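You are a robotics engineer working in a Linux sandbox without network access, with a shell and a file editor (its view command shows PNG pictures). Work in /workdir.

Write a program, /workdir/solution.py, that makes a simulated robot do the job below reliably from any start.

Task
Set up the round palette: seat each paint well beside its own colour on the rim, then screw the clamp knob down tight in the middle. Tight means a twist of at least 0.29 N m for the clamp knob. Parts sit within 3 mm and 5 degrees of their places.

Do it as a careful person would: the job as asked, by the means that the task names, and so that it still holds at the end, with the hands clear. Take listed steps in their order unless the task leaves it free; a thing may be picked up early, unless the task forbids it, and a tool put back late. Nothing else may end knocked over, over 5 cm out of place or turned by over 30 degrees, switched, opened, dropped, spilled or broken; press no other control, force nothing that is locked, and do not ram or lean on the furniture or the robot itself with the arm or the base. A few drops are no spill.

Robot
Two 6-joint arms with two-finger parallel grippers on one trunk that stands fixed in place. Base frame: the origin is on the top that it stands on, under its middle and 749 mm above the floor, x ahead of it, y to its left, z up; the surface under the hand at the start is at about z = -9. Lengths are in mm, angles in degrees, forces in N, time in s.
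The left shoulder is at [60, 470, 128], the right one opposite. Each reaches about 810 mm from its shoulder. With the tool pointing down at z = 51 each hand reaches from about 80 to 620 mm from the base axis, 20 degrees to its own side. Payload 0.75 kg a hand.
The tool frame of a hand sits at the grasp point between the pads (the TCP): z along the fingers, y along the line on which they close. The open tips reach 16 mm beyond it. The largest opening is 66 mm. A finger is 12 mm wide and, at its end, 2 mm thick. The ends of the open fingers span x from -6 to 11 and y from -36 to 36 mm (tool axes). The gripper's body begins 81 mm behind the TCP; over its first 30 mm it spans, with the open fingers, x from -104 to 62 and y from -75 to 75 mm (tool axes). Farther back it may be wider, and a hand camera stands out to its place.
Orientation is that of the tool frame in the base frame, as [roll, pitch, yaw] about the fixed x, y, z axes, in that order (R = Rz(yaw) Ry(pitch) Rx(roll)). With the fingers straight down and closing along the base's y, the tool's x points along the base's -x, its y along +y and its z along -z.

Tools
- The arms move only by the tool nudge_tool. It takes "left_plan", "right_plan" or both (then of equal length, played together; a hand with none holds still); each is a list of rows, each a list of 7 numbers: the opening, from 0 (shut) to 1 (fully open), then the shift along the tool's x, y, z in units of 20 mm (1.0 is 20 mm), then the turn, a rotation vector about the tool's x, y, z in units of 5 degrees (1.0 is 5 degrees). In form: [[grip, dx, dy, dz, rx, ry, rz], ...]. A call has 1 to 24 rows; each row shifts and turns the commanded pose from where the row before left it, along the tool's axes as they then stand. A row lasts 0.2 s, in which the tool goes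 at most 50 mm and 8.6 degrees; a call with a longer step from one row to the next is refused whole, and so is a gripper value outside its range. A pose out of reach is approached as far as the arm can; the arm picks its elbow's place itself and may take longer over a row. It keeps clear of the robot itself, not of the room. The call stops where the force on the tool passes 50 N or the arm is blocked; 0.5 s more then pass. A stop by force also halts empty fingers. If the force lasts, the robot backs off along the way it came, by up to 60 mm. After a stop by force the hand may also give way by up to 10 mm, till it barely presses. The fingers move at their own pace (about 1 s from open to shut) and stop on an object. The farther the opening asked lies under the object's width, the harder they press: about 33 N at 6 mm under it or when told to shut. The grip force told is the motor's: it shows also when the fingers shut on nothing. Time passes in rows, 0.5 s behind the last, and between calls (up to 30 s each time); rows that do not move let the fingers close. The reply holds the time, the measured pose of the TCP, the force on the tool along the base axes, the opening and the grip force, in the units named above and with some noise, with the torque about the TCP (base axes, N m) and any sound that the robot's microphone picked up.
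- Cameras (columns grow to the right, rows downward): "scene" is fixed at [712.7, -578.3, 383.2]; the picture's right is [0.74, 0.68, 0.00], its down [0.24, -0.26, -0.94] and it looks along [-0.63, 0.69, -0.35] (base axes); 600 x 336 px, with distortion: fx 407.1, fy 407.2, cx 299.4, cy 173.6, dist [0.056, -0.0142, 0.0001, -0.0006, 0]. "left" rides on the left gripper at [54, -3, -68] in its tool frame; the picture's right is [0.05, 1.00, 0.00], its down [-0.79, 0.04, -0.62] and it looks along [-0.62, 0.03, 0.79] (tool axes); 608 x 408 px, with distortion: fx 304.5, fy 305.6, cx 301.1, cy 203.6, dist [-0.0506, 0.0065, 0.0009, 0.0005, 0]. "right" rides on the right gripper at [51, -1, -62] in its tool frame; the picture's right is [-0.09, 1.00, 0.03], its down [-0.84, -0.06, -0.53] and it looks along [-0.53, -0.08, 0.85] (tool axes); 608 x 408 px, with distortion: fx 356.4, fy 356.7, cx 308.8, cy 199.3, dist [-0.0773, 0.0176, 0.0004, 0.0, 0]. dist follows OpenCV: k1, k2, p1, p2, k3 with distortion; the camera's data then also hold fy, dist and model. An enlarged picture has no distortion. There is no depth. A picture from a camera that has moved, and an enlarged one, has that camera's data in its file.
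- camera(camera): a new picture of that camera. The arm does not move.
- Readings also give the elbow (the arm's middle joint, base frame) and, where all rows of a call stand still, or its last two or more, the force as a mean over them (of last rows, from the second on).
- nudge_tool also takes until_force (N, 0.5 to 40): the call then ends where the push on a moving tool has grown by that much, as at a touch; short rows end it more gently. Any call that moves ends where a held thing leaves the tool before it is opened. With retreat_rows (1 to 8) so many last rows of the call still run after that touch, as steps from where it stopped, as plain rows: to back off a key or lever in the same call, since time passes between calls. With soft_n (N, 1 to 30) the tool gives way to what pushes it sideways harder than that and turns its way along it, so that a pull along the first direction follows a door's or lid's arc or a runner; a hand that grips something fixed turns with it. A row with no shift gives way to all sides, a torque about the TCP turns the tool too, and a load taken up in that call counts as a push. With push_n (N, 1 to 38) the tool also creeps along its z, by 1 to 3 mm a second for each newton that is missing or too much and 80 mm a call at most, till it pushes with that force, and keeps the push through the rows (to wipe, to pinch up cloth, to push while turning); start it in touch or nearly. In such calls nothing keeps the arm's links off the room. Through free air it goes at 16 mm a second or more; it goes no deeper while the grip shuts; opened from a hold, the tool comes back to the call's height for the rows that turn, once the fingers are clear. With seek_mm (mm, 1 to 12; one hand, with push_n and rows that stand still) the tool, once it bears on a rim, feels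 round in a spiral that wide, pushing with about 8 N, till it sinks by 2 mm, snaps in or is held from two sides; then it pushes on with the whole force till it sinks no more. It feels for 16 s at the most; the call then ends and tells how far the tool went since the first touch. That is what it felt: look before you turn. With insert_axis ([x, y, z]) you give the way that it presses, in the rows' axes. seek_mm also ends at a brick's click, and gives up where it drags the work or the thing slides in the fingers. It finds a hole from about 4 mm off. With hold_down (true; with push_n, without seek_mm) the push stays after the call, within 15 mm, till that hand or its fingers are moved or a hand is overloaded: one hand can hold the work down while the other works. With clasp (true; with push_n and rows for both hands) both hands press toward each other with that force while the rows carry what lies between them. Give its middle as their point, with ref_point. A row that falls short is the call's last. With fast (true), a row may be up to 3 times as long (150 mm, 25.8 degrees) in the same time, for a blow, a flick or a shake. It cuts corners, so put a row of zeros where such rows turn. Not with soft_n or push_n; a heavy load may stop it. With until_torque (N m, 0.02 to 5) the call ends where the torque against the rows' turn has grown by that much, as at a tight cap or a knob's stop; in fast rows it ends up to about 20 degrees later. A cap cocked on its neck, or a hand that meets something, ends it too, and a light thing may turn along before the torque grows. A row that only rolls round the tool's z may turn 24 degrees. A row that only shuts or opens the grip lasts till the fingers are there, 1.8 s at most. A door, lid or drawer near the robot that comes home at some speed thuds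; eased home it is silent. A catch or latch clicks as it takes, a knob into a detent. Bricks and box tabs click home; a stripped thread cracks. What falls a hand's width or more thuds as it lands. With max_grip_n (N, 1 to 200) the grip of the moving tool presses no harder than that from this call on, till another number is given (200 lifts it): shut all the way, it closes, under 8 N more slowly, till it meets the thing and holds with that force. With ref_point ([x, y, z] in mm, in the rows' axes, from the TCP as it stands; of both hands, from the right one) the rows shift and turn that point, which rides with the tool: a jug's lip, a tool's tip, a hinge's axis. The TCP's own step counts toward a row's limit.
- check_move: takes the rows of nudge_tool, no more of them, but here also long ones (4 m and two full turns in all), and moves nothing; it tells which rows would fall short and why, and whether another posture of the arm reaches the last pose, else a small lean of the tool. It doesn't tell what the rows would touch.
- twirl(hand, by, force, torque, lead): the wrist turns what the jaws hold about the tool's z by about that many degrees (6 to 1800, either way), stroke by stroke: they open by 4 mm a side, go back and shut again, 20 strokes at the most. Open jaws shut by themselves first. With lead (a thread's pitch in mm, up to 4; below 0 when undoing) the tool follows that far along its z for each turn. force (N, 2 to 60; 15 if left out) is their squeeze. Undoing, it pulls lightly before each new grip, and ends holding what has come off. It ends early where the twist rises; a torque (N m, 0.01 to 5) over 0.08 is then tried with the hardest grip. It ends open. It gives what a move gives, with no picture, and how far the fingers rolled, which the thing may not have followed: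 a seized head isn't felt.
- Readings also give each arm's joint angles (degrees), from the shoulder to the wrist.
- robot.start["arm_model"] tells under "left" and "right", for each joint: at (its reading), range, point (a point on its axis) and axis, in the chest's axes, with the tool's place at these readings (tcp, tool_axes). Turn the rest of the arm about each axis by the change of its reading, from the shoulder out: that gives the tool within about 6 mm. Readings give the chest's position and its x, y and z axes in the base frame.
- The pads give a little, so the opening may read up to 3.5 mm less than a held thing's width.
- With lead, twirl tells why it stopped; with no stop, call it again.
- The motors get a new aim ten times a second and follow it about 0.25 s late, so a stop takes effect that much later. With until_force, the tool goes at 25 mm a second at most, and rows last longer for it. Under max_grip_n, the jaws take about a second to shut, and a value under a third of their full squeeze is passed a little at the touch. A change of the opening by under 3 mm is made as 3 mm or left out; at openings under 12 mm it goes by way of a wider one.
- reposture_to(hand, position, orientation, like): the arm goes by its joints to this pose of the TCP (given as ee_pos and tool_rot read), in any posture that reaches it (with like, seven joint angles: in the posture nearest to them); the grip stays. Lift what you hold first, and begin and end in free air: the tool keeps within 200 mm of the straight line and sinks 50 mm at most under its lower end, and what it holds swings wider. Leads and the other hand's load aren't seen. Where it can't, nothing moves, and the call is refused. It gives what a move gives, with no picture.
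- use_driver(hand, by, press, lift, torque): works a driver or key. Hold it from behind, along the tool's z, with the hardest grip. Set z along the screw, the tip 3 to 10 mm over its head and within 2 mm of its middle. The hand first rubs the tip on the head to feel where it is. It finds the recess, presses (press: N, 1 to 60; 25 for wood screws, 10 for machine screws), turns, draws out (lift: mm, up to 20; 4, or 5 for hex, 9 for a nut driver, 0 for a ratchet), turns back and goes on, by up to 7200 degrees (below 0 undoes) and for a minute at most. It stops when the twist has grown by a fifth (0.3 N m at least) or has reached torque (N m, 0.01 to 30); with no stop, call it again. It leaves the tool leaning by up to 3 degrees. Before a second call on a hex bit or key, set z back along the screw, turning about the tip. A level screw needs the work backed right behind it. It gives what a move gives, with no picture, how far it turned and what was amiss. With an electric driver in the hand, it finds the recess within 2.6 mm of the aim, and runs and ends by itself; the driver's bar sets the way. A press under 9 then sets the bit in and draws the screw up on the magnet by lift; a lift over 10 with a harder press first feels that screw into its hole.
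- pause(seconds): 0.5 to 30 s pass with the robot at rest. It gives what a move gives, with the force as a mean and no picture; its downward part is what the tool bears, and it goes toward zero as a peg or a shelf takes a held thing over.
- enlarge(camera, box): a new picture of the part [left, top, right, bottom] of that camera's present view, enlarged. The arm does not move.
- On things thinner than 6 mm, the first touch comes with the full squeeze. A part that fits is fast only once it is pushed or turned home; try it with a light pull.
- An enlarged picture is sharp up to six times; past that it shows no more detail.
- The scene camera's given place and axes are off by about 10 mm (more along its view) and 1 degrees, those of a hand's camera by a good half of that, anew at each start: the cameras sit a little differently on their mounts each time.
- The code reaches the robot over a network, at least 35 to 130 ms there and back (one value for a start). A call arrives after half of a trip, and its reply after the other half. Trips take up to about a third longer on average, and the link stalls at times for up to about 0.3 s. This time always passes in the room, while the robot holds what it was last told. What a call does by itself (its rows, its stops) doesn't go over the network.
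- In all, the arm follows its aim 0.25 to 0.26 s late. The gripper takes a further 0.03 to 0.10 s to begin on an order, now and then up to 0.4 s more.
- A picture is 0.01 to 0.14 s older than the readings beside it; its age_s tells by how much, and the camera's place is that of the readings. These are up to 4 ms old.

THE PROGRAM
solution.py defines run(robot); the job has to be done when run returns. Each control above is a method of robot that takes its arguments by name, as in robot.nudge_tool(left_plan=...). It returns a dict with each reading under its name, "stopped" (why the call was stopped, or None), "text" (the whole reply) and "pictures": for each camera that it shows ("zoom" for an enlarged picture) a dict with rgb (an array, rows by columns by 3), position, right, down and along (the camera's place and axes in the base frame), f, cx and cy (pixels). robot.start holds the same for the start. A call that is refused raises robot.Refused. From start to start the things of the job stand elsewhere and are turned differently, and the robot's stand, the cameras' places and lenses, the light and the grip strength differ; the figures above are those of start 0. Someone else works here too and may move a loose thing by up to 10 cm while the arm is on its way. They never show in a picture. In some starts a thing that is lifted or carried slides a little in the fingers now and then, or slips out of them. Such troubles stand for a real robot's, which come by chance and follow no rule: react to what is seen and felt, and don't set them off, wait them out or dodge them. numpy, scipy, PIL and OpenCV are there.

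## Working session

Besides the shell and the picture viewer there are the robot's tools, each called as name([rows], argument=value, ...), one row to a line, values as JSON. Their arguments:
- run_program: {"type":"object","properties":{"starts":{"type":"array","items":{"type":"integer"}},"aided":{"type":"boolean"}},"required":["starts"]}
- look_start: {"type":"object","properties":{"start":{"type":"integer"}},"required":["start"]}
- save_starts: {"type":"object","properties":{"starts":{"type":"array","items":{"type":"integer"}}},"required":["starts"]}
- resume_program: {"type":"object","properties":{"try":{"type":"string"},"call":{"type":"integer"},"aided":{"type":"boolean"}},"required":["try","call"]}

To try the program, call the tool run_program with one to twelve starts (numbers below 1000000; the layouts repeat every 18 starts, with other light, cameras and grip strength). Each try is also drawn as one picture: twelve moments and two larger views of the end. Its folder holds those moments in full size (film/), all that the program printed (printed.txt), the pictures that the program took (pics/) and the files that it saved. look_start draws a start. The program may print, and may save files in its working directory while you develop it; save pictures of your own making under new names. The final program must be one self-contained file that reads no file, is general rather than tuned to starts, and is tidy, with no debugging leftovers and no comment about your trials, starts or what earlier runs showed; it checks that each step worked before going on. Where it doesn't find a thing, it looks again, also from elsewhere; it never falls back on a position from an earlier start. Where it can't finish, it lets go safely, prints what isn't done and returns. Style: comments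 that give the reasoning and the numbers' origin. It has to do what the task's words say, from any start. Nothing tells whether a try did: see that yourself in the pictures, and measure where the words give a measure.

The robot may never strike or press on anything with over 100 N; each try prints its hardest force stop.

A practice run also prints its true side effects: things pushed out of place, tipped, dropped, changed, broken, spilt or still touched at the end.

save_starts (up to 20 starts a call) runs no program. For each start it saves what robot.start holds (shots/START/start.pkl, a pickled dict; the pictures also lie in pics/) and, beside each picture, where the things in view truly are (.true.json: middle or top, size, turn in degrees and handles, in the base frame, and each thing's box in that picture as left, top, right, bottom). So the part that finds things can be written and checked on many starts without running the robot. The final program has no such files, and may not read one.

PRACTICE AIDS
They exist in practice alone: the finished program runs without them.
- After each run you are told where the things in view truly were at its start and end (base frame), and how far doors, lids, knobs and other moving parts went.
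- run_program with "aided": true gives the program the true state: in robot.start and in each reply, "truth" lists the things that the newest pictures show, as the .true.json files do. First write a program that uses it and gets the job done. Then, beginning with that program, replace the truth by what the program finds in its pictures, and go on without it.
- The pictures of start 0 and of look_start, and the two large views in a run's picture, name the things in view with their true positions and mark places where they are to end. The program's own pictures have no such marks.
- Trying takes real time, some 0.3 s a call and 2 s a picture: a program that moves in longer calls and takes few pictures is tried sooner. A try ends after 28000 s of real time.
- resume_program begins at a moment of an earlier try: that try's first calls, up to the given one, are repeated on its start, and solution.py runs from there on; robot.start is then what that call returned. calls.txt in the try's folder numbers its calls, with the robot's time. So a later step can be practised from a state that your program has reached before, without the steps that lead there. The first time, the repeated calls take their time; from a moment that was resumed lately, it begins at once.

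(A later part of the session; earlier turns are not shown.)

```bash
cd /workdir && cat src/i_job.py
```

```text
# ------------------------------------------------------------------------------------------
# The job
# ------------------------------------------------------------------------------------------

# Where a thing is to go: the poses that it passes at the end, and the pocket if it is one.
Goal = collections.namedtuple("Goal", "path pocket")
Way = collections.namedtuple("Way", "cost hand grasp goal")

# How a well enters its pocket: (mm outward, mm of its heel over the rim, degrees nose down).
# The pocket leaves about 1 mm of play, less than the arm's scatter. So the nose is dipped in
# where the pocket is wider and slid to the hub: the ribs then guide it, and the heel drops in.
FUNNEL = ((4, 28, 10), (4, 11, 10), (4, 2, 10), (-2, 2, 10))
PITCH = 1.25        # of the stud's M8 thread
TIGHT = 0.29        # N m
KNOB_PUSH = 25.0    # N: with it the tips' friction on the flange doubles the twist that the pads pass on
RIM_PUSH = 20.0     # N: at 85 mm from the middle, fingertips and table then resist about 1 N m


class Job:
    def __init__(self, robot):
        self.robot = robot
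        self.hands = left, right = [Hand(robot, side) for side in SIDES]
        left.other, right.other = right, left
        self.scene = Scene(self.hands)
        self.hand = self.hands[0]       # the hand at work
        self.load = None                # the thing that it carries,
        self.held = self.source = None  # its pose in the tool's frame, and where it was taken from
        self.lost = None                # a thing that has left the fingers unseen
        self.on_stud = self.tight = False
        self.setbacks = 0
        self.idle_twists = []           # what the wrist reads after turning the knob freely

    def attempt(self, step, *arguments):
        """Tells whether a step worked. If not, the hand gets free so that the work can go on."""
        try:
            step(*arguments)
            return True
        except (Trouble, self.robot.Refused) as trouble:
            print(f"Setback: {trouble}")
            self.setbacks += 1
            note("TROUBLE", trouble)  #D
            for remedy in (self.put_back, self.hand.relax, self.hand.open, self.hand.withdraw):
                with contextlib.suppress(Trouble, self.robot.Refused):
                    remedy()
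            return False

    def put_back(self):
        """Put back what is still held, and have it looked for in any case."""
        hand, thing, self.load = self.hand, self.load, None
        if thing and not self.on_stud:      # a knob whose thread has caught would carry the palette off
            self.lost = thing
            hand.grip(0)
            thing.frame = hand.tool @ self.held
            for place in (thing.origin, self.source):
                if self.holds(thing) and self.is_free(place, thing) and hand.reaches(self.tool_for(place), 0):
                    with contextlib.suppress(Trouble):
                        return self.set_down(thing, place)

    def is_free(self, place, thing):
        return all(distance(place, other.frame) > 35 for other in self.scene.things if other is not thing)

    def holds(self, thing):
        return thing.widths[0] < self.hand.gap < thing.widths[1]

    # --- Choosing how to move a thing ---

    def has_room(self, thing, tool):
        """Whether the open fingers and the gripper's body keep clear of the other things."""
        others = self.scene.obstacles(thing)
        tips = apply(tool, FINGERTIP + np.outer(np.linspace(-1, 1, 15), [0, thing.opening / 2 + 4, 0]))
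        others = others[others[:, 2] > tips[:, 2].min() - 2]
        return (np.all(length(tips[:, None, :2] - others[:, :2]) > 9)
                and gripper_corners(tool)[:, 2].min() > self.scene.stud()[2] + 5)

    def ways(self, thing, frame, goals):
        """The ways to bring a thing from this pose to one of the goals, the best first."""
        def strain(hand, grasp, path):
            tools = [place @ grasp.tool for place in path]
            tools.append(shift(z=max(0, hand.cruise - tools[0][2, 3])) @ tools[0])
            fine = all(map(hand.reaches, tools)) and self.has_room(thing, tools[-2])
            return max(map(hand.strain, tools)) if fine else np.inf

        ways = []
        for hand, grasp in itertools.product(self.hands, thing.grasps()):
            cost = grasp.cost + strain(hand, grasp, [shift(z=60) @ frame, frame]) / 2
            if cost < np.inf:
                ways += [Way(cost + strain(hand, grasp, goal.path), hand, grasp.tool, goal) for goal in goals]
        return sorted((way for way in ways if way.cost < np.inf), key=lambda way: way.cost)

    def into_pocket(self, pocket):
        kit, seat = self.scene.kit, self.scene.seat(pocket)
        heel = shift(kit.corners[1, 0], 0, -kit.well_height)
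        path = [seat @ shift(out, 0, kit.pocket_depth + up) @ heel @ turn(y=-dip) @ inverse(heel)
                for out, up, dip in FUNNEL]
        return Goal(path + [seat @ shift(z=-1)], pocket)

    def well_ways(self, well):
        """The ways home; after them, those to a stopover from which a fresh grasp gets it there."""
        wells, home = self.scene.wells, [self.into_pocket(well.home)]
        taken = {other.pocket for other in wells if other is not well}
        if well.home not in taken:
            yield from self.ways(well, well.frame, home)
        stopovers = [self.into_pocket(k) for k in set(range(6)) - taken - {well.home, well.pocket}]
        stopovers += [Goal([other.origin], None) for other in wells
                      if all(distance(other.origin, thing.frame) > 70 for thing in self.scene.things)]
        useful = [goal for goal in stopovers if well.home in taken or self.ways(well, goal.path[-1], home)]
        yield from (way._replace(cost=way.cost + 100) for way in self.ways(well, well.frame, useful))

    def knob_ways(self, knob):
        goals = [Goal([pose(self.scene.stud(), (0, 0, yaw))], None) for yaw in range(0, 360, 45)]
        return self.ways(knob, knob.frame, goals)

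    def choose(self, thing, ways):
        """The first of the ways on which the robot would not meet itself."""
        for way in itertools.islice(ways, 150):
            self.hand = self.scene.use(way.hand)
            if way.hand.route(thing.frame @ way.grasp) and way.hand.route(way.goal.path[-1] @ way.grasp):
                note("==", thing.name, way.hand.side, way.cost, way.grasp[:3, 3], "lean", 180 - tilt_of(way.grasp), "pocket", way.goal.pocket, "spare", way.hand.chain.spare(thing.frame @ way.grasp), way.hand.chain.spare(way.goal.path[-1] @ way.grasp))  #D
                return way
        self.lost = thing       # it may have been mistaken for something else, or moved since
        raise Trouble(f"neither hand can bring {thing.name} from {thing.frame[:2, 3].round()} to its place")

    # --- Picking up and putting down ---

    def take(self, thing, ways_of):
        """Pick a thing up, and give the goal that this grasp was chosen for."""
        for _ in range(5):
            planned = thing.frame
            _, hand, grasp, goal = self.choose(thing, ways_of(thing))
            hand.opening = thing.opening
            # It may have been moved meanwhile, so look from afar and again just before gripping.
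            for height, go in ((60, hand.travel), (20, hand.move)):
                go(shift(z=height) @ thing.frame @ grasp)
                if not self.scene.spot(thing, hand.look(), thing.frame[:3, 3], 140):
                    self.scene.search(thing)
                    break
                if distance(thing.frame, planned) > 15 or length(turn_of(inverse(planned) @ thing.frame)) > 12:
                    break
            else:
                hand.lower(thing.frame @ grasp)
                note("  at", inverse(thing.frame) @ hand.tool @ inverse(grasp), hand.force)  #D
                hand.grip(0)
                if not self.holds(thing):
                    raise Trouble(f"the fingers shut to {hand.gap} mm, not on {thing.name}")
                # The fingers centre the thing between them; otherwise it lies as it was met.
                met = inverse(hand.tool) @ thing.frame @ grasp
                self.load, self.source = thing, thing.frame
                self.held = pose(met[:3, 3] * [1, 0, 1]) @ inverse(grasp)
                hand.rise(25)
                self.see_load()
                return goal
        raise Trouble(f"{thing.name} was elsewhere each time that the hand got there")

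    def see_load(self):
        """Measure how the load lies in the fingers: it may have slid, or swivelled between the pads."""
        hand, thing, view = self.hand, self.load, self.hand.look()
        pinch = pose(FINGERTIP)

        def fit(swivel, spread):
            held = pinch @ turn(y=swivel) @ inverse(pinch) @ self.held
            return thing.fit(view, hand.tool @ held, spread, inverse(held) @ pinch)

        found = fit(0, (1, 0.2, 1, 0.15, 0.15, 0.5))
        if found.support < 0.72:    # the fingers hide half of it, so a swivel counts only if it fits far better
            freer = [fit(swivel, (2, 0.3, 2, 0.5, 0.5, 2)) for swivel in (0, 7, -7, 15, -15, 25, -25)]
            note("  freer", found.support, np.array([f.support for f in freer]) * 10)  #D
            found = max([found] + freer, key=lambda other: other.support
                        - 0.015 * length(turn_of(inverse(hand.tool @ self.held) @ other.frame)))
        note("  held", inverse(hand.tool @ self.held) @ found.frame, found.support, found.shown, hand.gap, hand.force)  #D
        if found.support < 0.5 or not self.holds(thing):
            raise Trouble(f"{thing.name} is not to be seen in the fingers")
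        thing.frame, self.held = found.frame, inverse(hand.tool) @ found.frame
        return view

    def tool_for(self, frame):
        """The tool's pose that puts the load at this one."""
        return frame @ inverse(self.held)

    def carry(self, place):
        """Bring the load to a place over the palette, which is worked out anew once that is in view."""
        for _ in range(3):
            aim = place()
            self.hand.travel(self.tool_for(aim))
            self.check()
            if distance(aim, place()) < 12:
                return
        raise Trouble("the palette was elsewhere each time that the hand got there")

    def steer(self, place, touch):
        """Bring the load to a place close by. Where friction holds it short, aim once more and beyond."""
        beyond = np.zeros(3)
        for _ in range(2):
            self.hand.move(self.tool_for(pose(beyond) @ place()), 3, touch)
            self.check()
            error = self.load.frame[:3, 3] - place()[:3, 3]
            note("  OFF", int(beyond.any()), inverse(place()) @ self.load.frame, self.hand.force)  #D
            if length(error[:2]) < 2.5 and error[2] < 3.5:
                return
            beyond = -error.clip(-4, 4) * touch     # a free move counts from the measured pose anyway

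    def check(self):
        """See the load and the palette in one picture, so that the arm's errors cancel."""
        if not self.scene.see_palette(self.see_load()):
            raise Trouble("the palette is not under the hand")

    def release(self, thing):
        self.hand.grip(thing.release)
        self.load = None

    def set_down(self, thing, frame):
        self.hand.travel(self.tool_for(shift(z=25) @ frame))
        self.hand.lower(self.tool_for(shift(z=-1) @ frame))
        thing.frame = frame
        self.release(thing)
        self.hand.rise(22)

    # --- The wells ---

    def unseated(self):
        return [well for well in self.scene.wells if well.pocket != well.home]

    def urgency(self, well):
        """A well that lies on the palette goes first, then awkward ones, while the pockets beside theirs are free."""
        way = next(self.well_ways(well), None)
        if not way or any(other.pocket == well.home for other in self.scene.wells):
            return -1 if way and well.pocket is not None else -2
        return way.cost + 1000 * (distance(well.frame, self.scene.palette) < self.scene.kit.radius)

    def move_well(self):
        well = max(self.unseated(), key=self.urgency)
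        goal = self.take(well, self.well_ways)
        well.pocket = None
        if goal.pocket is None:
            return self.set_down(well, goal.path[-1])
        for _ in range(3):
            self.carry(lambda: self.into_pocket(goal.pocket).path[0])
            for stage in range(1, len(goal.path)):
                self.steer(lambda: self.into_pocket(goal.pocket).path[stage], touch=stage > 1)
            aside, proud = self.misfit(well.frame, goal.pocket)
            note("  DOWN", aside, proud)  #D
            if aside < 4 and proud < self.scene.kit.pocket_depth - 3:       # it will drop the rest
                break
        else:
            raise Trouble(f"{well.name} does not go into its pocket")
        self.release(well)
        well.pocket = goal.pocket
        self.hand.rise(22)

    def misfit(self, frame, pocket):
        """How far the worst corners of a well at this pose lie beside and above their places."""
        corners = self.scene.kit.corners
        errors = apply(inverse(self.scene.seat(pocket)) @ frame, corners) - corners
        return length(errors[:, :2]).max(), errors[:, 2].max()

    def sits(self, well, view):
        """Whether the well looks seated. One that rides on a rib or the rim is over 3 mm proud."""
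        seat = self.scene.seat(well.pocket)
        found = well.fit(self.scene.without_loose(view), seat, (3, 3, 3, 3, 3, 4))
        aside, proud = self.misfit(found.frame, well.pocket)
        note("  SITS", well.name, inverse(seat) @ found.frame, found.support, found.shown, aside, proud, np.angle(well.colour, deg=True))  #D
        if found.shown < 0.6 and any(distance(seat, thing.frame) < 60 for thing in self.scene.things
                                     if thing not in self.scene.seated()):
            return True     # something lies on it; it is looked at again when that is gone
        well.frame = found.frame
        return found.support > 0.7 and aside < 2.5 and proud < 2.2

    def inspect_wells(self):
        """Check all the wells in the palette; one that looks amiss gets a second look from another side."""
        doubtful = self.scene.seated()
        for view in itertools.islice(self.scene.palette_views(), 2):
            doubtful = [well for well in doubtful if not self.sits(well, view)]
            if not doubtful:
                break
        for well in doubtful:
            print(f"Setback: {well.name} does not sit flat in its pocket")
            self.setbacks += 1
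            well.pocket = None
        self.scene.name_wells()

    # --- The knob ---

    def clamp(self):
        scene = self.scene
        if not self.on_stud:
            self.set_on_stud()
        # The nearer arm is the stiffer one, so it turns the knob while the other holds the palette.
        self.hand = min(self.hands, key=lambda hand: length(scene.stud() - hand.chain.shoulder))
        held_at = self.hold_palette(scene.use(self.hand.other))
        # The wrist rolls within its range, and keeps the gripper's long side 60 degrees from the other hand.
        away = wrap(self.hand.bearing(scene.stud()) - held_at + 180)
        first, last = np.clip([away - 120, away + 120], -160, 160)
        note("  rolls", first, last)  #D
        self.run_down(first, last - first)
        self.tighten(first, last - first)
        self.hand.other.withdraw()
        self.hand.open()
        note("  END", truth(self.hand))  #D

    def sunk(self):
        """How far the knob's underside was last seen below the stud's top."""
        return self.scene.stud()[2] - self.scene.knob.frame[2, 3]

    def set_on_stud(self):
        """Lower the knob onto the stud, which it must meet within about 1 mm, and start the thread."""
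        scene, knob = self.scene, self.scene.knob
        yaw = yaw_of(self.take(knob, self.knob_ways).path[0])
        hand = self.hand

        def over_stud(height):
            return pose(scene.stud() + [0, 0, height], (0, 0, yaw))

        self.carry(lambda: over_stud(15))
        for again in range(5):
            self.steer(lambda: over_stud(8), touch=False)
            self.on_stud = True
            self.steer(lambda: over_stud(3), touch=False)
            hand.move(self.tool_for(over_stud(-4)), 3, touch=True)
            self.check()
            note("  K", knob.frame[:3, 3] - scene.stud(), tilt_of(knob.frame), hand.force)  #D
            # Feeling for the hole drags the palette if the knob is already in, so that comes second.
            if again and self.sunk() < 0.7:     # the pictures' error: it may be resting on the stud's top
                hand.seek()
                self.check()
            self.stroke(150)
            self.check()
            # The thread begins 1 to 3 mm up the hole, so depth tells little. A light pull tells if it has caught.
            sunk, tool = self.sunk(), hand.tool
            hand.move(shift(z=6) @ tool, 3, touch=True)
            self.check()
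            note("  K pull", sunk, self.sunk(), hand.tool[2, 3] - tool[2, 3], hand.force)  #D
            if self.sunk() > max(sunk, 0) - 1.5:
                hand.move(tool, 3, touch=True)
                self.release(knob)
                return hand.withdraw()
            self.on_stud = False
        raise Trouble("the knob's thread does not catch")

    def stroke(self, angle):
        """Turn the held knob clockwise by this angle, or as far as the wrist goes. Gives the angle turned."""
        hand, axis = self.hand, pose(self.scene.knob.frame[:3, 3])
        helix = (axis @ pose((0, 0, -part * PITCH / 360), (0, 0, -part)) @ inverse(axis) @ hand.tool
                 for part in np.arange(6.5, angle + 1, 6.5))
        poses = [hand.tool, *itertools.takewhile(hand.reaches, helix)]
        # Aiming 3 mm low till the last row gives a light push, which keeps the knob on its thread.
        hand.go([shift(z=-3) @ tool for tool in poses] + poses[-1:], touch=True)
        note("  stroke", hand.angles[5], hand.gap, hand.twist, hand.force, hand.other.force, truth(hand))  #D
        self.idle_twists.append(hand.twist)
        return 6.5 * (len(poses) - 1)

    def see_knob(self, view):
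        """Bring the knob on its stud, and the palette under it, up to date."""
        scene, sunk = self.scene, self.sunk()
        if not scene.see_palette(view):
            raise Trouble("the palette is not under the hand")
        found = scene.knob.fit(view, pose(scene.stud() - [0, 0, sunk]), (1.5, 1.5, 3, 0.5, 0.5, 0.1))
        note("  knob", turn(z=-yaw_of(self.hand.tool))[:3, :3] @ (found.frame[:3, 3] - scene.stud()), found.support, found.shown, yaw_of(scene.palette))  #D
        if found.support < 0.5:
            if sunk < 5:        # deeper than that, it cannot have come off
                self.on_stud, self.lost = False, scene.knob
            raise Trouble("the knob is not to be seen on the stud")
        scene.knob.frame = found.frame

    def regrip(self, roll, clear):
        """Take the knob afresh, with the wrist at this roll."""
        hand, knob = self.hand, self.scene.knob

        def grasp(height):
            return pose(knob.frame[:3, 3]) @ knob.grasp(hand.bearing(knob.frame[:3, 3]) - roll, clear=clear + height)

        if hand.other.force[2] < RIM_PUSH / 2:
            raise Trouble(f"the {hand.other.side} hand no longer presses on the rim")
        hand.grip(knob.release)
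        if length(hand.tool[:3, 3] - grasp(0)[:3, 3]) < 10 and tilt_of(hand.tool) > 175:
            hand.rise(5)        # tips that brush the flange would turn the knob back
            hand.go(hand.swing(hand.tool, grasp(6)))
        else:
            hand.travel(grasp(25))
        self.see_knob(hand.look())
        hand.lower(grasp(0))
        hand.grip(0)
        note("  regrip", hand.side, hand.gap, hand.force, self.sunk())  #D
        if not self.holds(knob):
            raise Trouble(f"the fingers shut to {hand.gap} mm, not on the knob")

    def hold_palette(self, hand):
        """Press the rim down with shut fingers, leaning outward to leave room. Gives the spot's bearing."""
        scene = self.scene

        def on_rim(bearing, height):    # the tip's corner, midway across the rim
            return pointing_down(scene.palette[:3, 3] + polar(0.89 * scene.kit.radius, bearing, height),
                                 bearing, 38) @ pose(-FINGER[2])

        # Straight towards its own shoulder the wrist would be at its limit; ahead of that there is most room.
        ahead = np.array([45, 60, 35, 75, 90, -45, -35, -60])
        bearings = hand.bearing(scene.palette[:3, 3]) + 180 - hand.outward * ahead
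        bearings = sorted((b for b in bearings if hand.reaches(on_rim(b, 0)) and hand.reaches(on_rim(b, 60))),
                          key=lambda b: hand.strain(on_rim(b, 0)) // 10)
        bearing = next((b for b in bearings if hand.route(on_rim(b, 0))), None)
        if bearing is None:
            raise Trouble(f"the {hand.side} hand cannot reach the rim")
        hand.travel(on_rim(bearing, 25))
        hand.grip(0)
        if not scene.see_palette(hand.look()) or distance(hand.tool, on_rim(bearing, 25)) > 20:
            raise Trouble("the palette is not under the hand")
        hand.move(on_rim(bearing, 12), 5)
        hand.move(on_rim(bearing, 2), 3, touch=True)
        hand.press(RIM_PUSH)
        note("  hold", hand.side, bearing, hand.force, inverse(on_rim(bearing, 0)) @ hand.tool)  #D
        if abs(hand.tool[2, 3] - on_rim(bearing, 0)[2, 3]) > 5:
            raise Trouble(f"the {hand.side} hand has not come to rest at the rim's height")
        return bearing

    def run_down(self, roll, span):
        """Turn the knob stroke by stroke till it is about half a turn short of the wells."""
        kit, turned, start = self.scene.kit, 0, self.sunk()
        home = kit.stud_top - (kit.well_height - kit.pocket_depth)
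        while turned < 12 * 360:        # twice the thread's length
            self.regrip(roll, 3)
            to_go = home - self.sunk()      # the pictures give this to about 0.5 mm
            if turned > 900 and self.sunk() < min(start + 1, 4):
                self.on_stud = False
                raise Trouble("the knob turns without going down")
            if to_go < 0.8:
                return
            turned += self.stroke(min(span, (to_go - 0.5) / PITCH * 360))
            if to_go < 2.5 and self.hand.twist > TIGHT:     # it has met them sooner
                return
        raise Trouble("the knob has not come down on the wells")

    def tighten(self, roll, span):
        """Go on in small steps, reading the twist after each.

        The reading comes from the wrist motor and chatters by 0.1 N m, so the aim is twice the twist
        asked for. The longer the pads slip short of it, the more of that margin is given up.
        """
        hand, aim = self.hand, 2.3 * TIGHT
        friction = max(np.median(self.idle_twists or 0), 0.12)      # the wrist alone reads at least this
        for _ in range(int(4 * 360 / span)):
            self.regrip(roll, 1)
            hand.press(KNOB_PUSH)
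            twists, turned = [], 0
            seen = []  #D
            while turned < span - 8 and length(hand.force) < 43 and not self.tight:     # a call stops at 50 N
                step = 8 if len(twists) > 2 and max(twists[-2:]) < 0.1 else 2.5
                hand.roll(step)
                turned += step
                twists.append(hand.twist - friction)
                seen.append([turned, *truth(hand), twists[-1] * 100, hand.force[2]])  #D
                if twists[-1] > TIGHT / 2:
                    aim = max(aim - 0.0015 * step, 1.25 * TIGHT)
                self.tight = np.sum(twists[-4:]) / 4 > aim or twists[-1] > 2.6 * TIGHT
            note("  TWIST", friction, aim, hand.gap, hand.force, self.tight, *("\n   " + " ".join("%3.0f" % x for x in row) for row in np.array(seen).T))  #D
            hand.relax()
            if self.tight:
                return
        raise Trouble("the twist on the knob does not rise far enough")

    # --- All of it ---

    def work(self):
        self.clear_away()
        self.scene.survey()
        for _ in range(30):     # six wells, their stopovers, the knob, and setbacks
            if self.unseated():
                self.attempt(self.move_well)
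            else:
                self.attempt(self.clamp)
                self.clear_away()
            if self.tight or self.setbacks > 10:
                return
            self.take_stock()

    def take_stock(self):
        if self.on_stud:
            self.attempt(self.see_knob, next(self.scene.palette_views()))
        if self.lost:
            self.scene.search(self.lost)
            self.lost = None
        if not self.on_stud:
            self.inspect_wells()

    def clear_away(self):
        """Back both hands out and park them: the one at work first, unless the other is in its way."""
        hand, other = self.hand, self.hand.other
        for step in (other.withdraw, hand.withdraw, hand.park, other.park, hand.park):
            with contextlib.suppress(Trouble, self.robot.Refused):
                step()
        note("  away", truth(hand), truth(other))  #D

    def report(self):
        missing = [f"{well.name} is not seated" for well in self.unseated()]
        missing += ["no well is seated"] * (not self.scene.wells) + ["the clamp knob is not tight"] * (not self.tight)
        print("Not done: " + "; ".join(missing) if missing else "Done: six wells are seated and the knob is tight.")


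def run(robot):
    job = Job(robot)
    job.attempt(job.work)
    job.clear_away()
    job.report()
```

```bash
cd /workdir && grep DROP runs/050*/notes.txt | cut -c1-260
```

```text
runs/050_start36/notes.txt:[20] DROP the lemon yellow well 6 24 [([481.0, -79.0, 2.0], 0)]
runs/050_start36/notes.txt:[34] DROP the scarlet well 2 10 [([234.0, -159.0, 8.0], 0)]
runs/050_start36/notes.txt:[49] DROP the ultramarine well 8 13 [([277.0, 220.0, 13.0], 9)]
runs/050_start36/notes.txt:[64] DROP the gamboge well 3 11 [([315.0, -213.0, 8.0], 0)]
runs/050_start36/notes.txt:[79] DROP the permanent rose well 4 11 [([345.0, 234.0, 13.0], 12)]
runs/050_start36/notes.txt:[93] DROP the phthalo blue well 9 10 [([220.0, 33.0, 23.0], 12)]
runs/050_start36/notes.txt:[107] DROP the clamp knob 10 13 [([258.0, -78.0, 16.0], 41)]
runs/050_start39/notes.txt:[20] DROP the permanent rose well 14 15 [([234.0, 43.0, 31.0], 9)]
runs/050_start39/notes.txt:[34] DROP the ultramarine well 10 12 [([175.0, 137.0, 23.0], 90)]
runs/050_start41/notes.txt:[20] DROP the gamboge well 11 22 [([332.0, 152.0, 12.0], 14)]
runs/050_start41/notes.txt:[34] DROP the scarlet well 3 12 [([216.0, 216.0, 8.0], 0)]
runs/050_start41/notes.txt:[49] DROP the ultramarine well 14 20 [([268.0, -54.0, 40.0], 0)]
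runs/050_start41/notes.txt:[58] DROP the permanent rose well 2 24 [([358.0, -184.0, 8.0], 0)]
runs/050_start41/notes.txt:[73] DROP the phthalo blue well 9 13 [([319.0, 99.0, 10.0], 31)]
runs/050_start41/notes.txt:[89] DROP the lemon yellow well 12 14 [([260.0, -98.0, 26.0], 0)]
runs/050_start44/notes.txt:[20] DROP the phthalo blue well 8 10 [([270.0, -7.0, 24.0], 13)]
runs/050_start44/notes.txt:[34] DROP the gamboge well 23 24 [([228.0, -125.0, 24.0], 0)]
runs/050_start44/notes.txt:[48] DROP the permanent rose well 4 13 [([179.0, 190.0, 7.0], 0)]
runs/050_start44/notes.txt:[65] DROP the ultramarine well 5 14 [([152.0, -194.0, 7.0], 0)]
runs/050_start44/notes.txt:[79] DROP the scarlet well 2 13 [([280.0, -251.0, 7.0], 0)]
runs/050_start44/notes.txt:[93] DROP the lemon yellow well 4 15 [([14.0, 169.0, 1.0], 0)]
runs/050_start44/notes.txt:[110] DROP the clamp knob 15 18 [([261.0, 59.0, 15.0], 41)]
```

```bash
cd /workdir && cat src/a_head.py src/b_arm.py
```

```text
"""Set up the round palette: seat the six paint wells, then screw the clamp knob tight."""
import collections
import contextlib
import copy
import functools
import itertools

import cv2
import numpy as np
from scipy.optimize import least_squares, linear_sum_assignment
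from scipy.signal import fftconvolve
from scipy.spatial.transform import Rotation

SIDES = ("left", "right")


class Trouble(Exception):
    """A step did not work; the message says what was seen or felt."""


# ------------------------------------------------------------------------------------------
# Poses: 4 x 4 matrices, lengths in mm, angles in degrees
# ------------------------------------------------------------------------------------------

def pose(position=(0, 0, 0), turn=(0, 0, 0)):
    """The pose with this position and this rotation vector."""
    out = np.eye(4)
    out[:3, :3] = cv2.Rodrigues(np.radians(np.asarray(turn, float)))[0]
    out[:3, 3] = position
    return out


def shift(x=0.0, y=0.0, z=0.0):
    return pose((x, y, z))


def turn(x=0.0, y=0.0, z=0.0):
    return pose(turn=(x, y, z))


def inverse(frame):
    return np.linalg.inv(frame)


def turn_of(frame):
    return Rotation.from_matrix(frame[:3, :3]).as_rotvec(degrees=True)


def parts_of(frame):
    return np.r_[frame[:3, 3], turn_of(frame)]


def yaw_of(frame):
    return np.degrees(np.arctan2(frame[1, 0], frame[0, 0]))


def tilt_of(frame):
    return np.degrees(np.arccos(np.clip(frame[2, 2], -1, 1)))


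def apply(frame, points):
    return np.asarray(points, float) @ frame[:3, :3].T + frame[:3, 3]


def wrap(angle):
    return (angle + 180) % 360 - 180


def length(vector):
    return np.linalg.norm(vector, axis=-1)


def distance(frame, other):
    """How far apart two poses are, seen from above."""
    return length(frame[:2, 3] - other[:2, 3])


def polar(radius, angles, z=0.0):
    """Points at this radius and height, at these angles round the z axis."""
    a = np.radians(angles)
    return np.stack(np.broadcast_arrays(radius * np.cos(a), radius * np.sin(a), z), -1)


def level(frame):
    """The same place and yaw, without the tilt."""
    return pose(frame[:3, 3], (0, 0, yaw_of(frame)))
# ------------------------------------------------------------------------------------------
# The arms
# ------------------------------------------------------------------------------------------

JOINTS = [0, 1, 3, 4, 5, 6]     # the third of the seven readings is a dummy
FULL_GAP = 66.0
# Friction lets each joint trail its command by about this many degrees, either way
# (half the motion that the joint readings lose when a joint reverses).
DEAD_BAND = np.array([0.27, 0.6, 0.42, 0.12, 0.12, 0.32])
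# N m that each joint gives per degree of lead (from the force readings while the tool presses).
STIFFNESS = np.array([0.9, 4.9, 4.2, 1.0, 1.0, 1.0])
# Boxes in the tool's frame: the gripper's body, and the fingers with what they carry.
GRIPPER = np.array([[-104, -75, -111], [62, 75, -81]])
FINGERS = np.array([[-35, -35, -81], [35, 35, 20]])
# The mast that stands at the origin and leans back, as a row of balls: x, y, z and radius.
MAST = np.array([[0, 0, 10, 48], [0, 0, 65, 32], [-5, 0, 105, 20], [-20, 0, 150, 28], [-40, 0, 220, 45]])
# Walls may stand just past the table's far edge and just outside the arms' feet (|x|, |y|).
WORK_SPACE = np.array([655.0, 580.0])


class Chain:
    """Kinematics of one arm: a waist, two links in a plane, and a roll-pitch-roll wrist."""

    def __init__(self, model, chest):
        self.points = np.array(model["point"])[JOINTS] + chest
        self.axes = np.array(model["axis"])[JOINTS]
        self.limits = np.array(model["range"])[JOINTS]
        self.tool = pose(np.array(model["tcp"]) + chest, turn_of(np.array(model["tool_axes"]).T))
        # Restate the model at zero readings, where the arm points straight up.
        links = self.links(-np.array(model["at"])[JOINTS])
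        self.points = np.array([apply(f, p) for f, p in zip(links, self.points)])
        self.axes = np.round([f[:3, :3] @ a for f, a in zip(links, self.axes)])
        self.tool = links[-1] @ self.tool
        self.signs = self.axes.sum(1)
        self.shoulder = self.points[1]
        self.upper = self.points[2] - self.points[1]
        self.fore = self.points[4] - self.points[2]
        self.wrist = apply(inverse(self.tool), self.points[4])

    def links(self, angles):
        frames, frame = [], np.eye(4)
        for point, axis, angle in zip(self.points, self.axes, angles):
            joint = pose(turn=axis * angle)
            joint[:3, 3] = point - joint[:3, :3] @ point
            frame = frame @ joint
            frames.append(frame)
        return frames

    def forward(self, angles):
        return self.links(angles)[-1] @ self.tool

    def levers(self, angles, point):
        """Each joint's torque, in N m, that pushes down with 1 N at this point."""
        return np.array([np.cross(point - apply(link, pivot), link[:3, :3] @ axis)[2] / 1000
                         for link, pivot, axis in zip(self.links(angles), self.points, self.axes)])

    def spare(self, tool):
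        """How many mm the arm could still stretch at this pose of the tool."""
        return length(self.upper) + length(self.fore) - length(apply(tool, self.wrist) - self.shoulder)

    def solve(self, tool):
        """The joint angles for this pose, elbow up; a pose too far off gives a straight arm."""
        to_wrist = apply(tool, self.wrist) - self.shoulder
        a, b, c = length(self.upper), length(self.fore), length(to_wrist)
        bend = np.arccos(np.clip((c * c - a * a - b * b) / (2 * a * b), -1, 1))
        slope = (np.arctan2(length(to_wrist[:2]), to_wrist[2])
                 - np.arctan2(b * np.sin(bend), a + b * np.cos(bend)))
        upper_rest, fore_rest = (np.arctan2(v[0], v[2]) for v in (self.upper, self.fore))
        waist, shoulder, elbow = np.degrees(
            [np.arctan2(to_wrist[1], to_wrist[0]), slope - upper_rest, bend + upper_rest - fore_rest])
        rest = turn(y=-shoulder - elbow) @ turn(z=-waist) @ tool @ inverse(self.tool)
        wrist = Rotation.from_matrix(rest[:3, :3]).as_euler("ZYZ", degrees=True)
        return np.r_[waist, shoulder, elbow, wrist] * self.signs


def pointing_down(position, heading, lean=0.0):
    """A tool pose with its camera on the side away from the heading, leaning about its y."""
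    return pose(position) @ turn(z=heading) @ turn(y=180 + lean)


def mast_clearance(tool):
    balls = apply(inverse(tool), MAST[:, :3])
    return min(np.min(length(balls - np.clip(balls, *box)) - MAST[:, 3]) for box in (GRIPPER, FINGERS))


def gripper_corners(tool):
    return apply(tool, list(itertools.product(*GRIPPER.T)))


def blend(start, end, part):
    """The pose this part of the straight way from start to end."""
    out = start @ pose(turn=part * turn_of(inverse(start) @ end))
    out[:3, 3] += part * (end[:3, 3] - start[:3, 3])
    return out


class Arm:
    """One arm. Its poses and angles are the readings, corrected by the joints' zero errors."""

    def __init__(self, robot, side):
        self.robot, self.side = robot, side
        self.outward = 1 if side == "left" else -1
        self.chain = Chain(robot.start["arm_model"][side], np.array(robot.start["chest position"]))
        self.offsets = np.zeros(6)      # true angle less reading, found by the camera
        self.slack = np.zeros(6)        # how far each joint's command leads its reading
        self.opening = FULL_GAP
        self.other = None               # the other arm
        self.read(robot.start)

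    @property
    def angles(self):
        return self.readings + self.offsets

    @property
    def tool(self):
        return self.chain.forward(self.angles)

    def read(self, reply):
        rotation = Rotation.from_euler("xyz", reply[self.side + "_tool_rot"], degrees=True)
        self.readings = self.chain.solve(pose(reply[self.side + "_ee_pos"], rotation.as_rotvec(degrees=True)))
        self.gap = reply[self.side + "_finger_gap"]
        self.force = np.array(reply[self.side + "_ft_force"])
        self.twist = reply[self.side + "_wrist_torque"][2]
        self.reply = reply

    def bearing(self, point):
        offset = point - self.chain.shoulder
        return np.degrees(np.arctan2(offset[1], offset[0]))

    def station(self, radius, inward, z, twist=0.0, lean=0.0):
        """A pose this far from the shoulder, swung this many degrees from ahead to the middle."""
        bearing = -self.outward * inward
        return pointing_down(self.chain.shoulder * [1, 1, 0] + polar(radius, bearing, z),
                             bearing - self.outward * twist, lean)

    def reaches(self, tool, margin=1.0):
        """Whether the pose is in reach and inside the work space, with a margin for corrections."""
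        angles = self.chain.solve(tool)
        elbow = apply(self.chain.links(angles)[1], self.chain.shoulder + self.chain.upper * [0, 0, 1])
        body = np.r_[gripper_corners(tool), [elbow]]
        room = np.minimum(angles - self.offsets - self.chain.limits[:, 0],
                          self.chain.limits[:, 1] - angles + self.offsets)
        return bool(self.chain.spare(tool) > 2 + 8 * margin and angles[4] > 15 and room.min() > 1 + 4 * margin
                    and np.all(np.abs(body[:, :2]) < WORK_SPACE - 8 * margin) and mast_clearance(tool) > 5 * margin)

    def strain(self, tool):
        """How awkward a pose is. A nearly straight arm holds its height badly."""
        return (max(0, 40 - self.chain.spare(tool)) + max(0, 30 - mast_clearance(tool))
                + abs(self.chain.solve(tool)[5]) / 40)

    def plan(self, start, aims):
        """The rows that lead from one set of joint angles through the others."""
        poses = [self.chain.forward(angles - self.offsets) for angles in [start] + aims]
        steps = [inverse(a) @ b for a, b in zip(poses, poses[1:])]
        return {self.side + "_plan": [[self.opening / FULL_GAP, *(s[:3, 3] / 20).tolist(), *(turn_of(s) / 5).tolist()]
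                                      for s in steps]}

    def play(self, **arguments):
        """Play rows and tell why they stopped. A stop ends the push of both arms."""
        reply = self.robot.nudge_tool(**arguments)
        for arm in (self, self.other):
            command = arm.angles + arm.slack
            arm.read(reply)
            arm.slack = np.zeros(6) if reply["stopped"] else command - arm.angles
        return reply["stopped"]

    def allows(self, poses):
        """Whether the robot finds this way in reach and clear of itself."""
        some = poses[::-(1 + len(poses) // 24)][::-1]
        reply = self.robot.check_move(**self.plan(self.angles + self.slack, [self.chain.solve(p) for p in some]))
        return "every row is in reach" in reply["text"]

    def follow(self, poses, touch=False):
        """Go through the poses, leading each joint by its dead band. Tells why it stopped.

        Rows count from the measured pose, which makes up for the arm's sag. Where the move may end
        in a touch, what it falls short is a push instead, and the next move takes that back.
        """
        if np.any(np.abs(self.slack) > 2 * DEAD_BAND + 0.3):
            self.relax()
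        for first in range(0, len(poses), 24):
            before, slack, last, aims = self.angles, self.slack.clip(-DEAD_BAND, DEAD_BAND), self.angles, []
            for target in poses[first:first + 24]:
                angles = self.chain.solve(target)
                moves = np.abs(angles - last) > 0.04        # less is noise of the readings
                slack = np.where(moves, np.sign(angles - last) * DEAD_BAND, slack)
                last = np.where(moves, angles, last)
                aims.append(last + slack)
            slack0 = self.slack  #D
            stopped = self.play(**self.plan(before + self.slack, aims))
            MOVES.append((self.side, before, slack0, slack, last, self.angles, len(aims), self.force, self.opening))  #D
            if stopped:
                return stopped
            self.slack = aims[-1] - self.angles
            if not touch:       # a joint that has just moved sits at the end of its dead band
                moved = np.abs(self.angles - before) > 0.12
                self.slack = np.where(moved, slack, self.slack.clip(-DEAD_BAND, DEAD_BAND))
        return None

    def straight(self, start, end, step=30.0):
        count = int(np.ceil(max(length(end[:3, 3] - start[:3, 3]) / step,
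                                length(turn_of(inverse(start) @ end)) / 5.5, 1)))
        return [blend(start, end, (k + 1) / count) for k in range(count)]

    def swing(self, start, end, step=30.0):
        """Poses on an arc round the waist; the wrist rolls the way that its range allows."""
        def describe(tool):
            offset = tool[:3, 3] - self.chain.shoulder
            bearing = np.degrees(np.arctan2(offset[1], offset[0]))
            axis = turn(z=-bearing)[:3, :3] @ tool[:3, 2]
            lean = np.cross([0, 0, -1], axis)
            lean *= np.degrees(np.arccos(min(1.0, -axis[2]))) / (length(lean) + 1e-9)
            roll = yaw_of(pose(turn=-lean) @ turn(z=-bearing) @ tool @ turn(y=180))
            joint = -self.chain.signs[5] * self.chain.solve(tool)[5]
            return np.r_[length(offset[:2]), bearing, offset[2], lean, joint + wrap(roll - joint)]

        def build(v):
            return (pose(self.chain.shoulder + polar(*v[:3])) @ turn(z=v[1]) @ pose(turn=v[3:6])
                    @ turn(z=v[6]) @ turn(y=180))

        a, b = describe(start), describe(end)
        fine = [build(a + (b - a) * part) for part in np.linspace(0, 1, 9)]
        steps = [inverse(p) @ q for p, q in zip(fine, fine[1:])]
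        count = int(np.ceil(8 * max(max(length(s[:3, 3]) / step, length(turn_of(s)) / 6.5) for s in steps)))
        return [build(a + (b - a) * (k + 1) / count) for k in range(count)]

    def grip(self, opening):
        self.opening = opening
        self.stand(1)

    def stand(self, rows, **options):
        """Rows that stand still. They keep the command, and so any push."""
        self.play(**{self.side + "_plan": [[self.opening / FULL_GAP, 0, 0, 0, 0, 0, 0]] * rows}, **options)

    def seek(self):
        """Feel round for a hole under a light push, then ease off. The command goes along with the tool."""
        self.stand(2, push_n=6, seek_mm=4)
        self.stand(6, push_n=1)
        self.slack = np.zeros(6)

    def urge(self, lead):
        """Move the joints' commands on, whether they follow or not. The next free move takes that back."""
        start = self.angles + self.slack
        stopped = self.play(**self.plan(start, [start + lead]))
        if stopped:
            raise Trouble(f"the {self.side} arm was {stopped}")
        self.slack = self.slack + lead

    def press(self, force):
        """Press the fingertips down, 3 N more at a time, till the force reads this much.

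        Merely aiming lower would also push sideways, since the arm is not equally stiff all round.
        """
        lead = 3 * self.chain.levers(self.angles, apply(self.tool, FINGERTIP)) / STIFFNESS
        for _ in range(int(force / 3) + 6):     # friction and the way to the first touch take up some steps
            self.urge(lead)
            if self.force[2] > force:
                return
        raise Trouble(f"the {self.side} hand feels nothing under it")

    def roll(self, angle):
        """Urge the wrist round the tool's z. The two arms count that joint opposite ways."""
        self.urge(angle * self.chain.signs * [0, 0, 0, 0, 0, 1])

    def relax(self):
        """Take back any push or twist without moving, in steps that fit into a row."""
        excess = self.slack - self.slack.clip(-DEAD_BAND, DEAD_BAND)
        steps = int(np.ceil(np.abs(excess).sum() / 5))
        for _ in range(steps):
            self.urge(-excess / steps)
```

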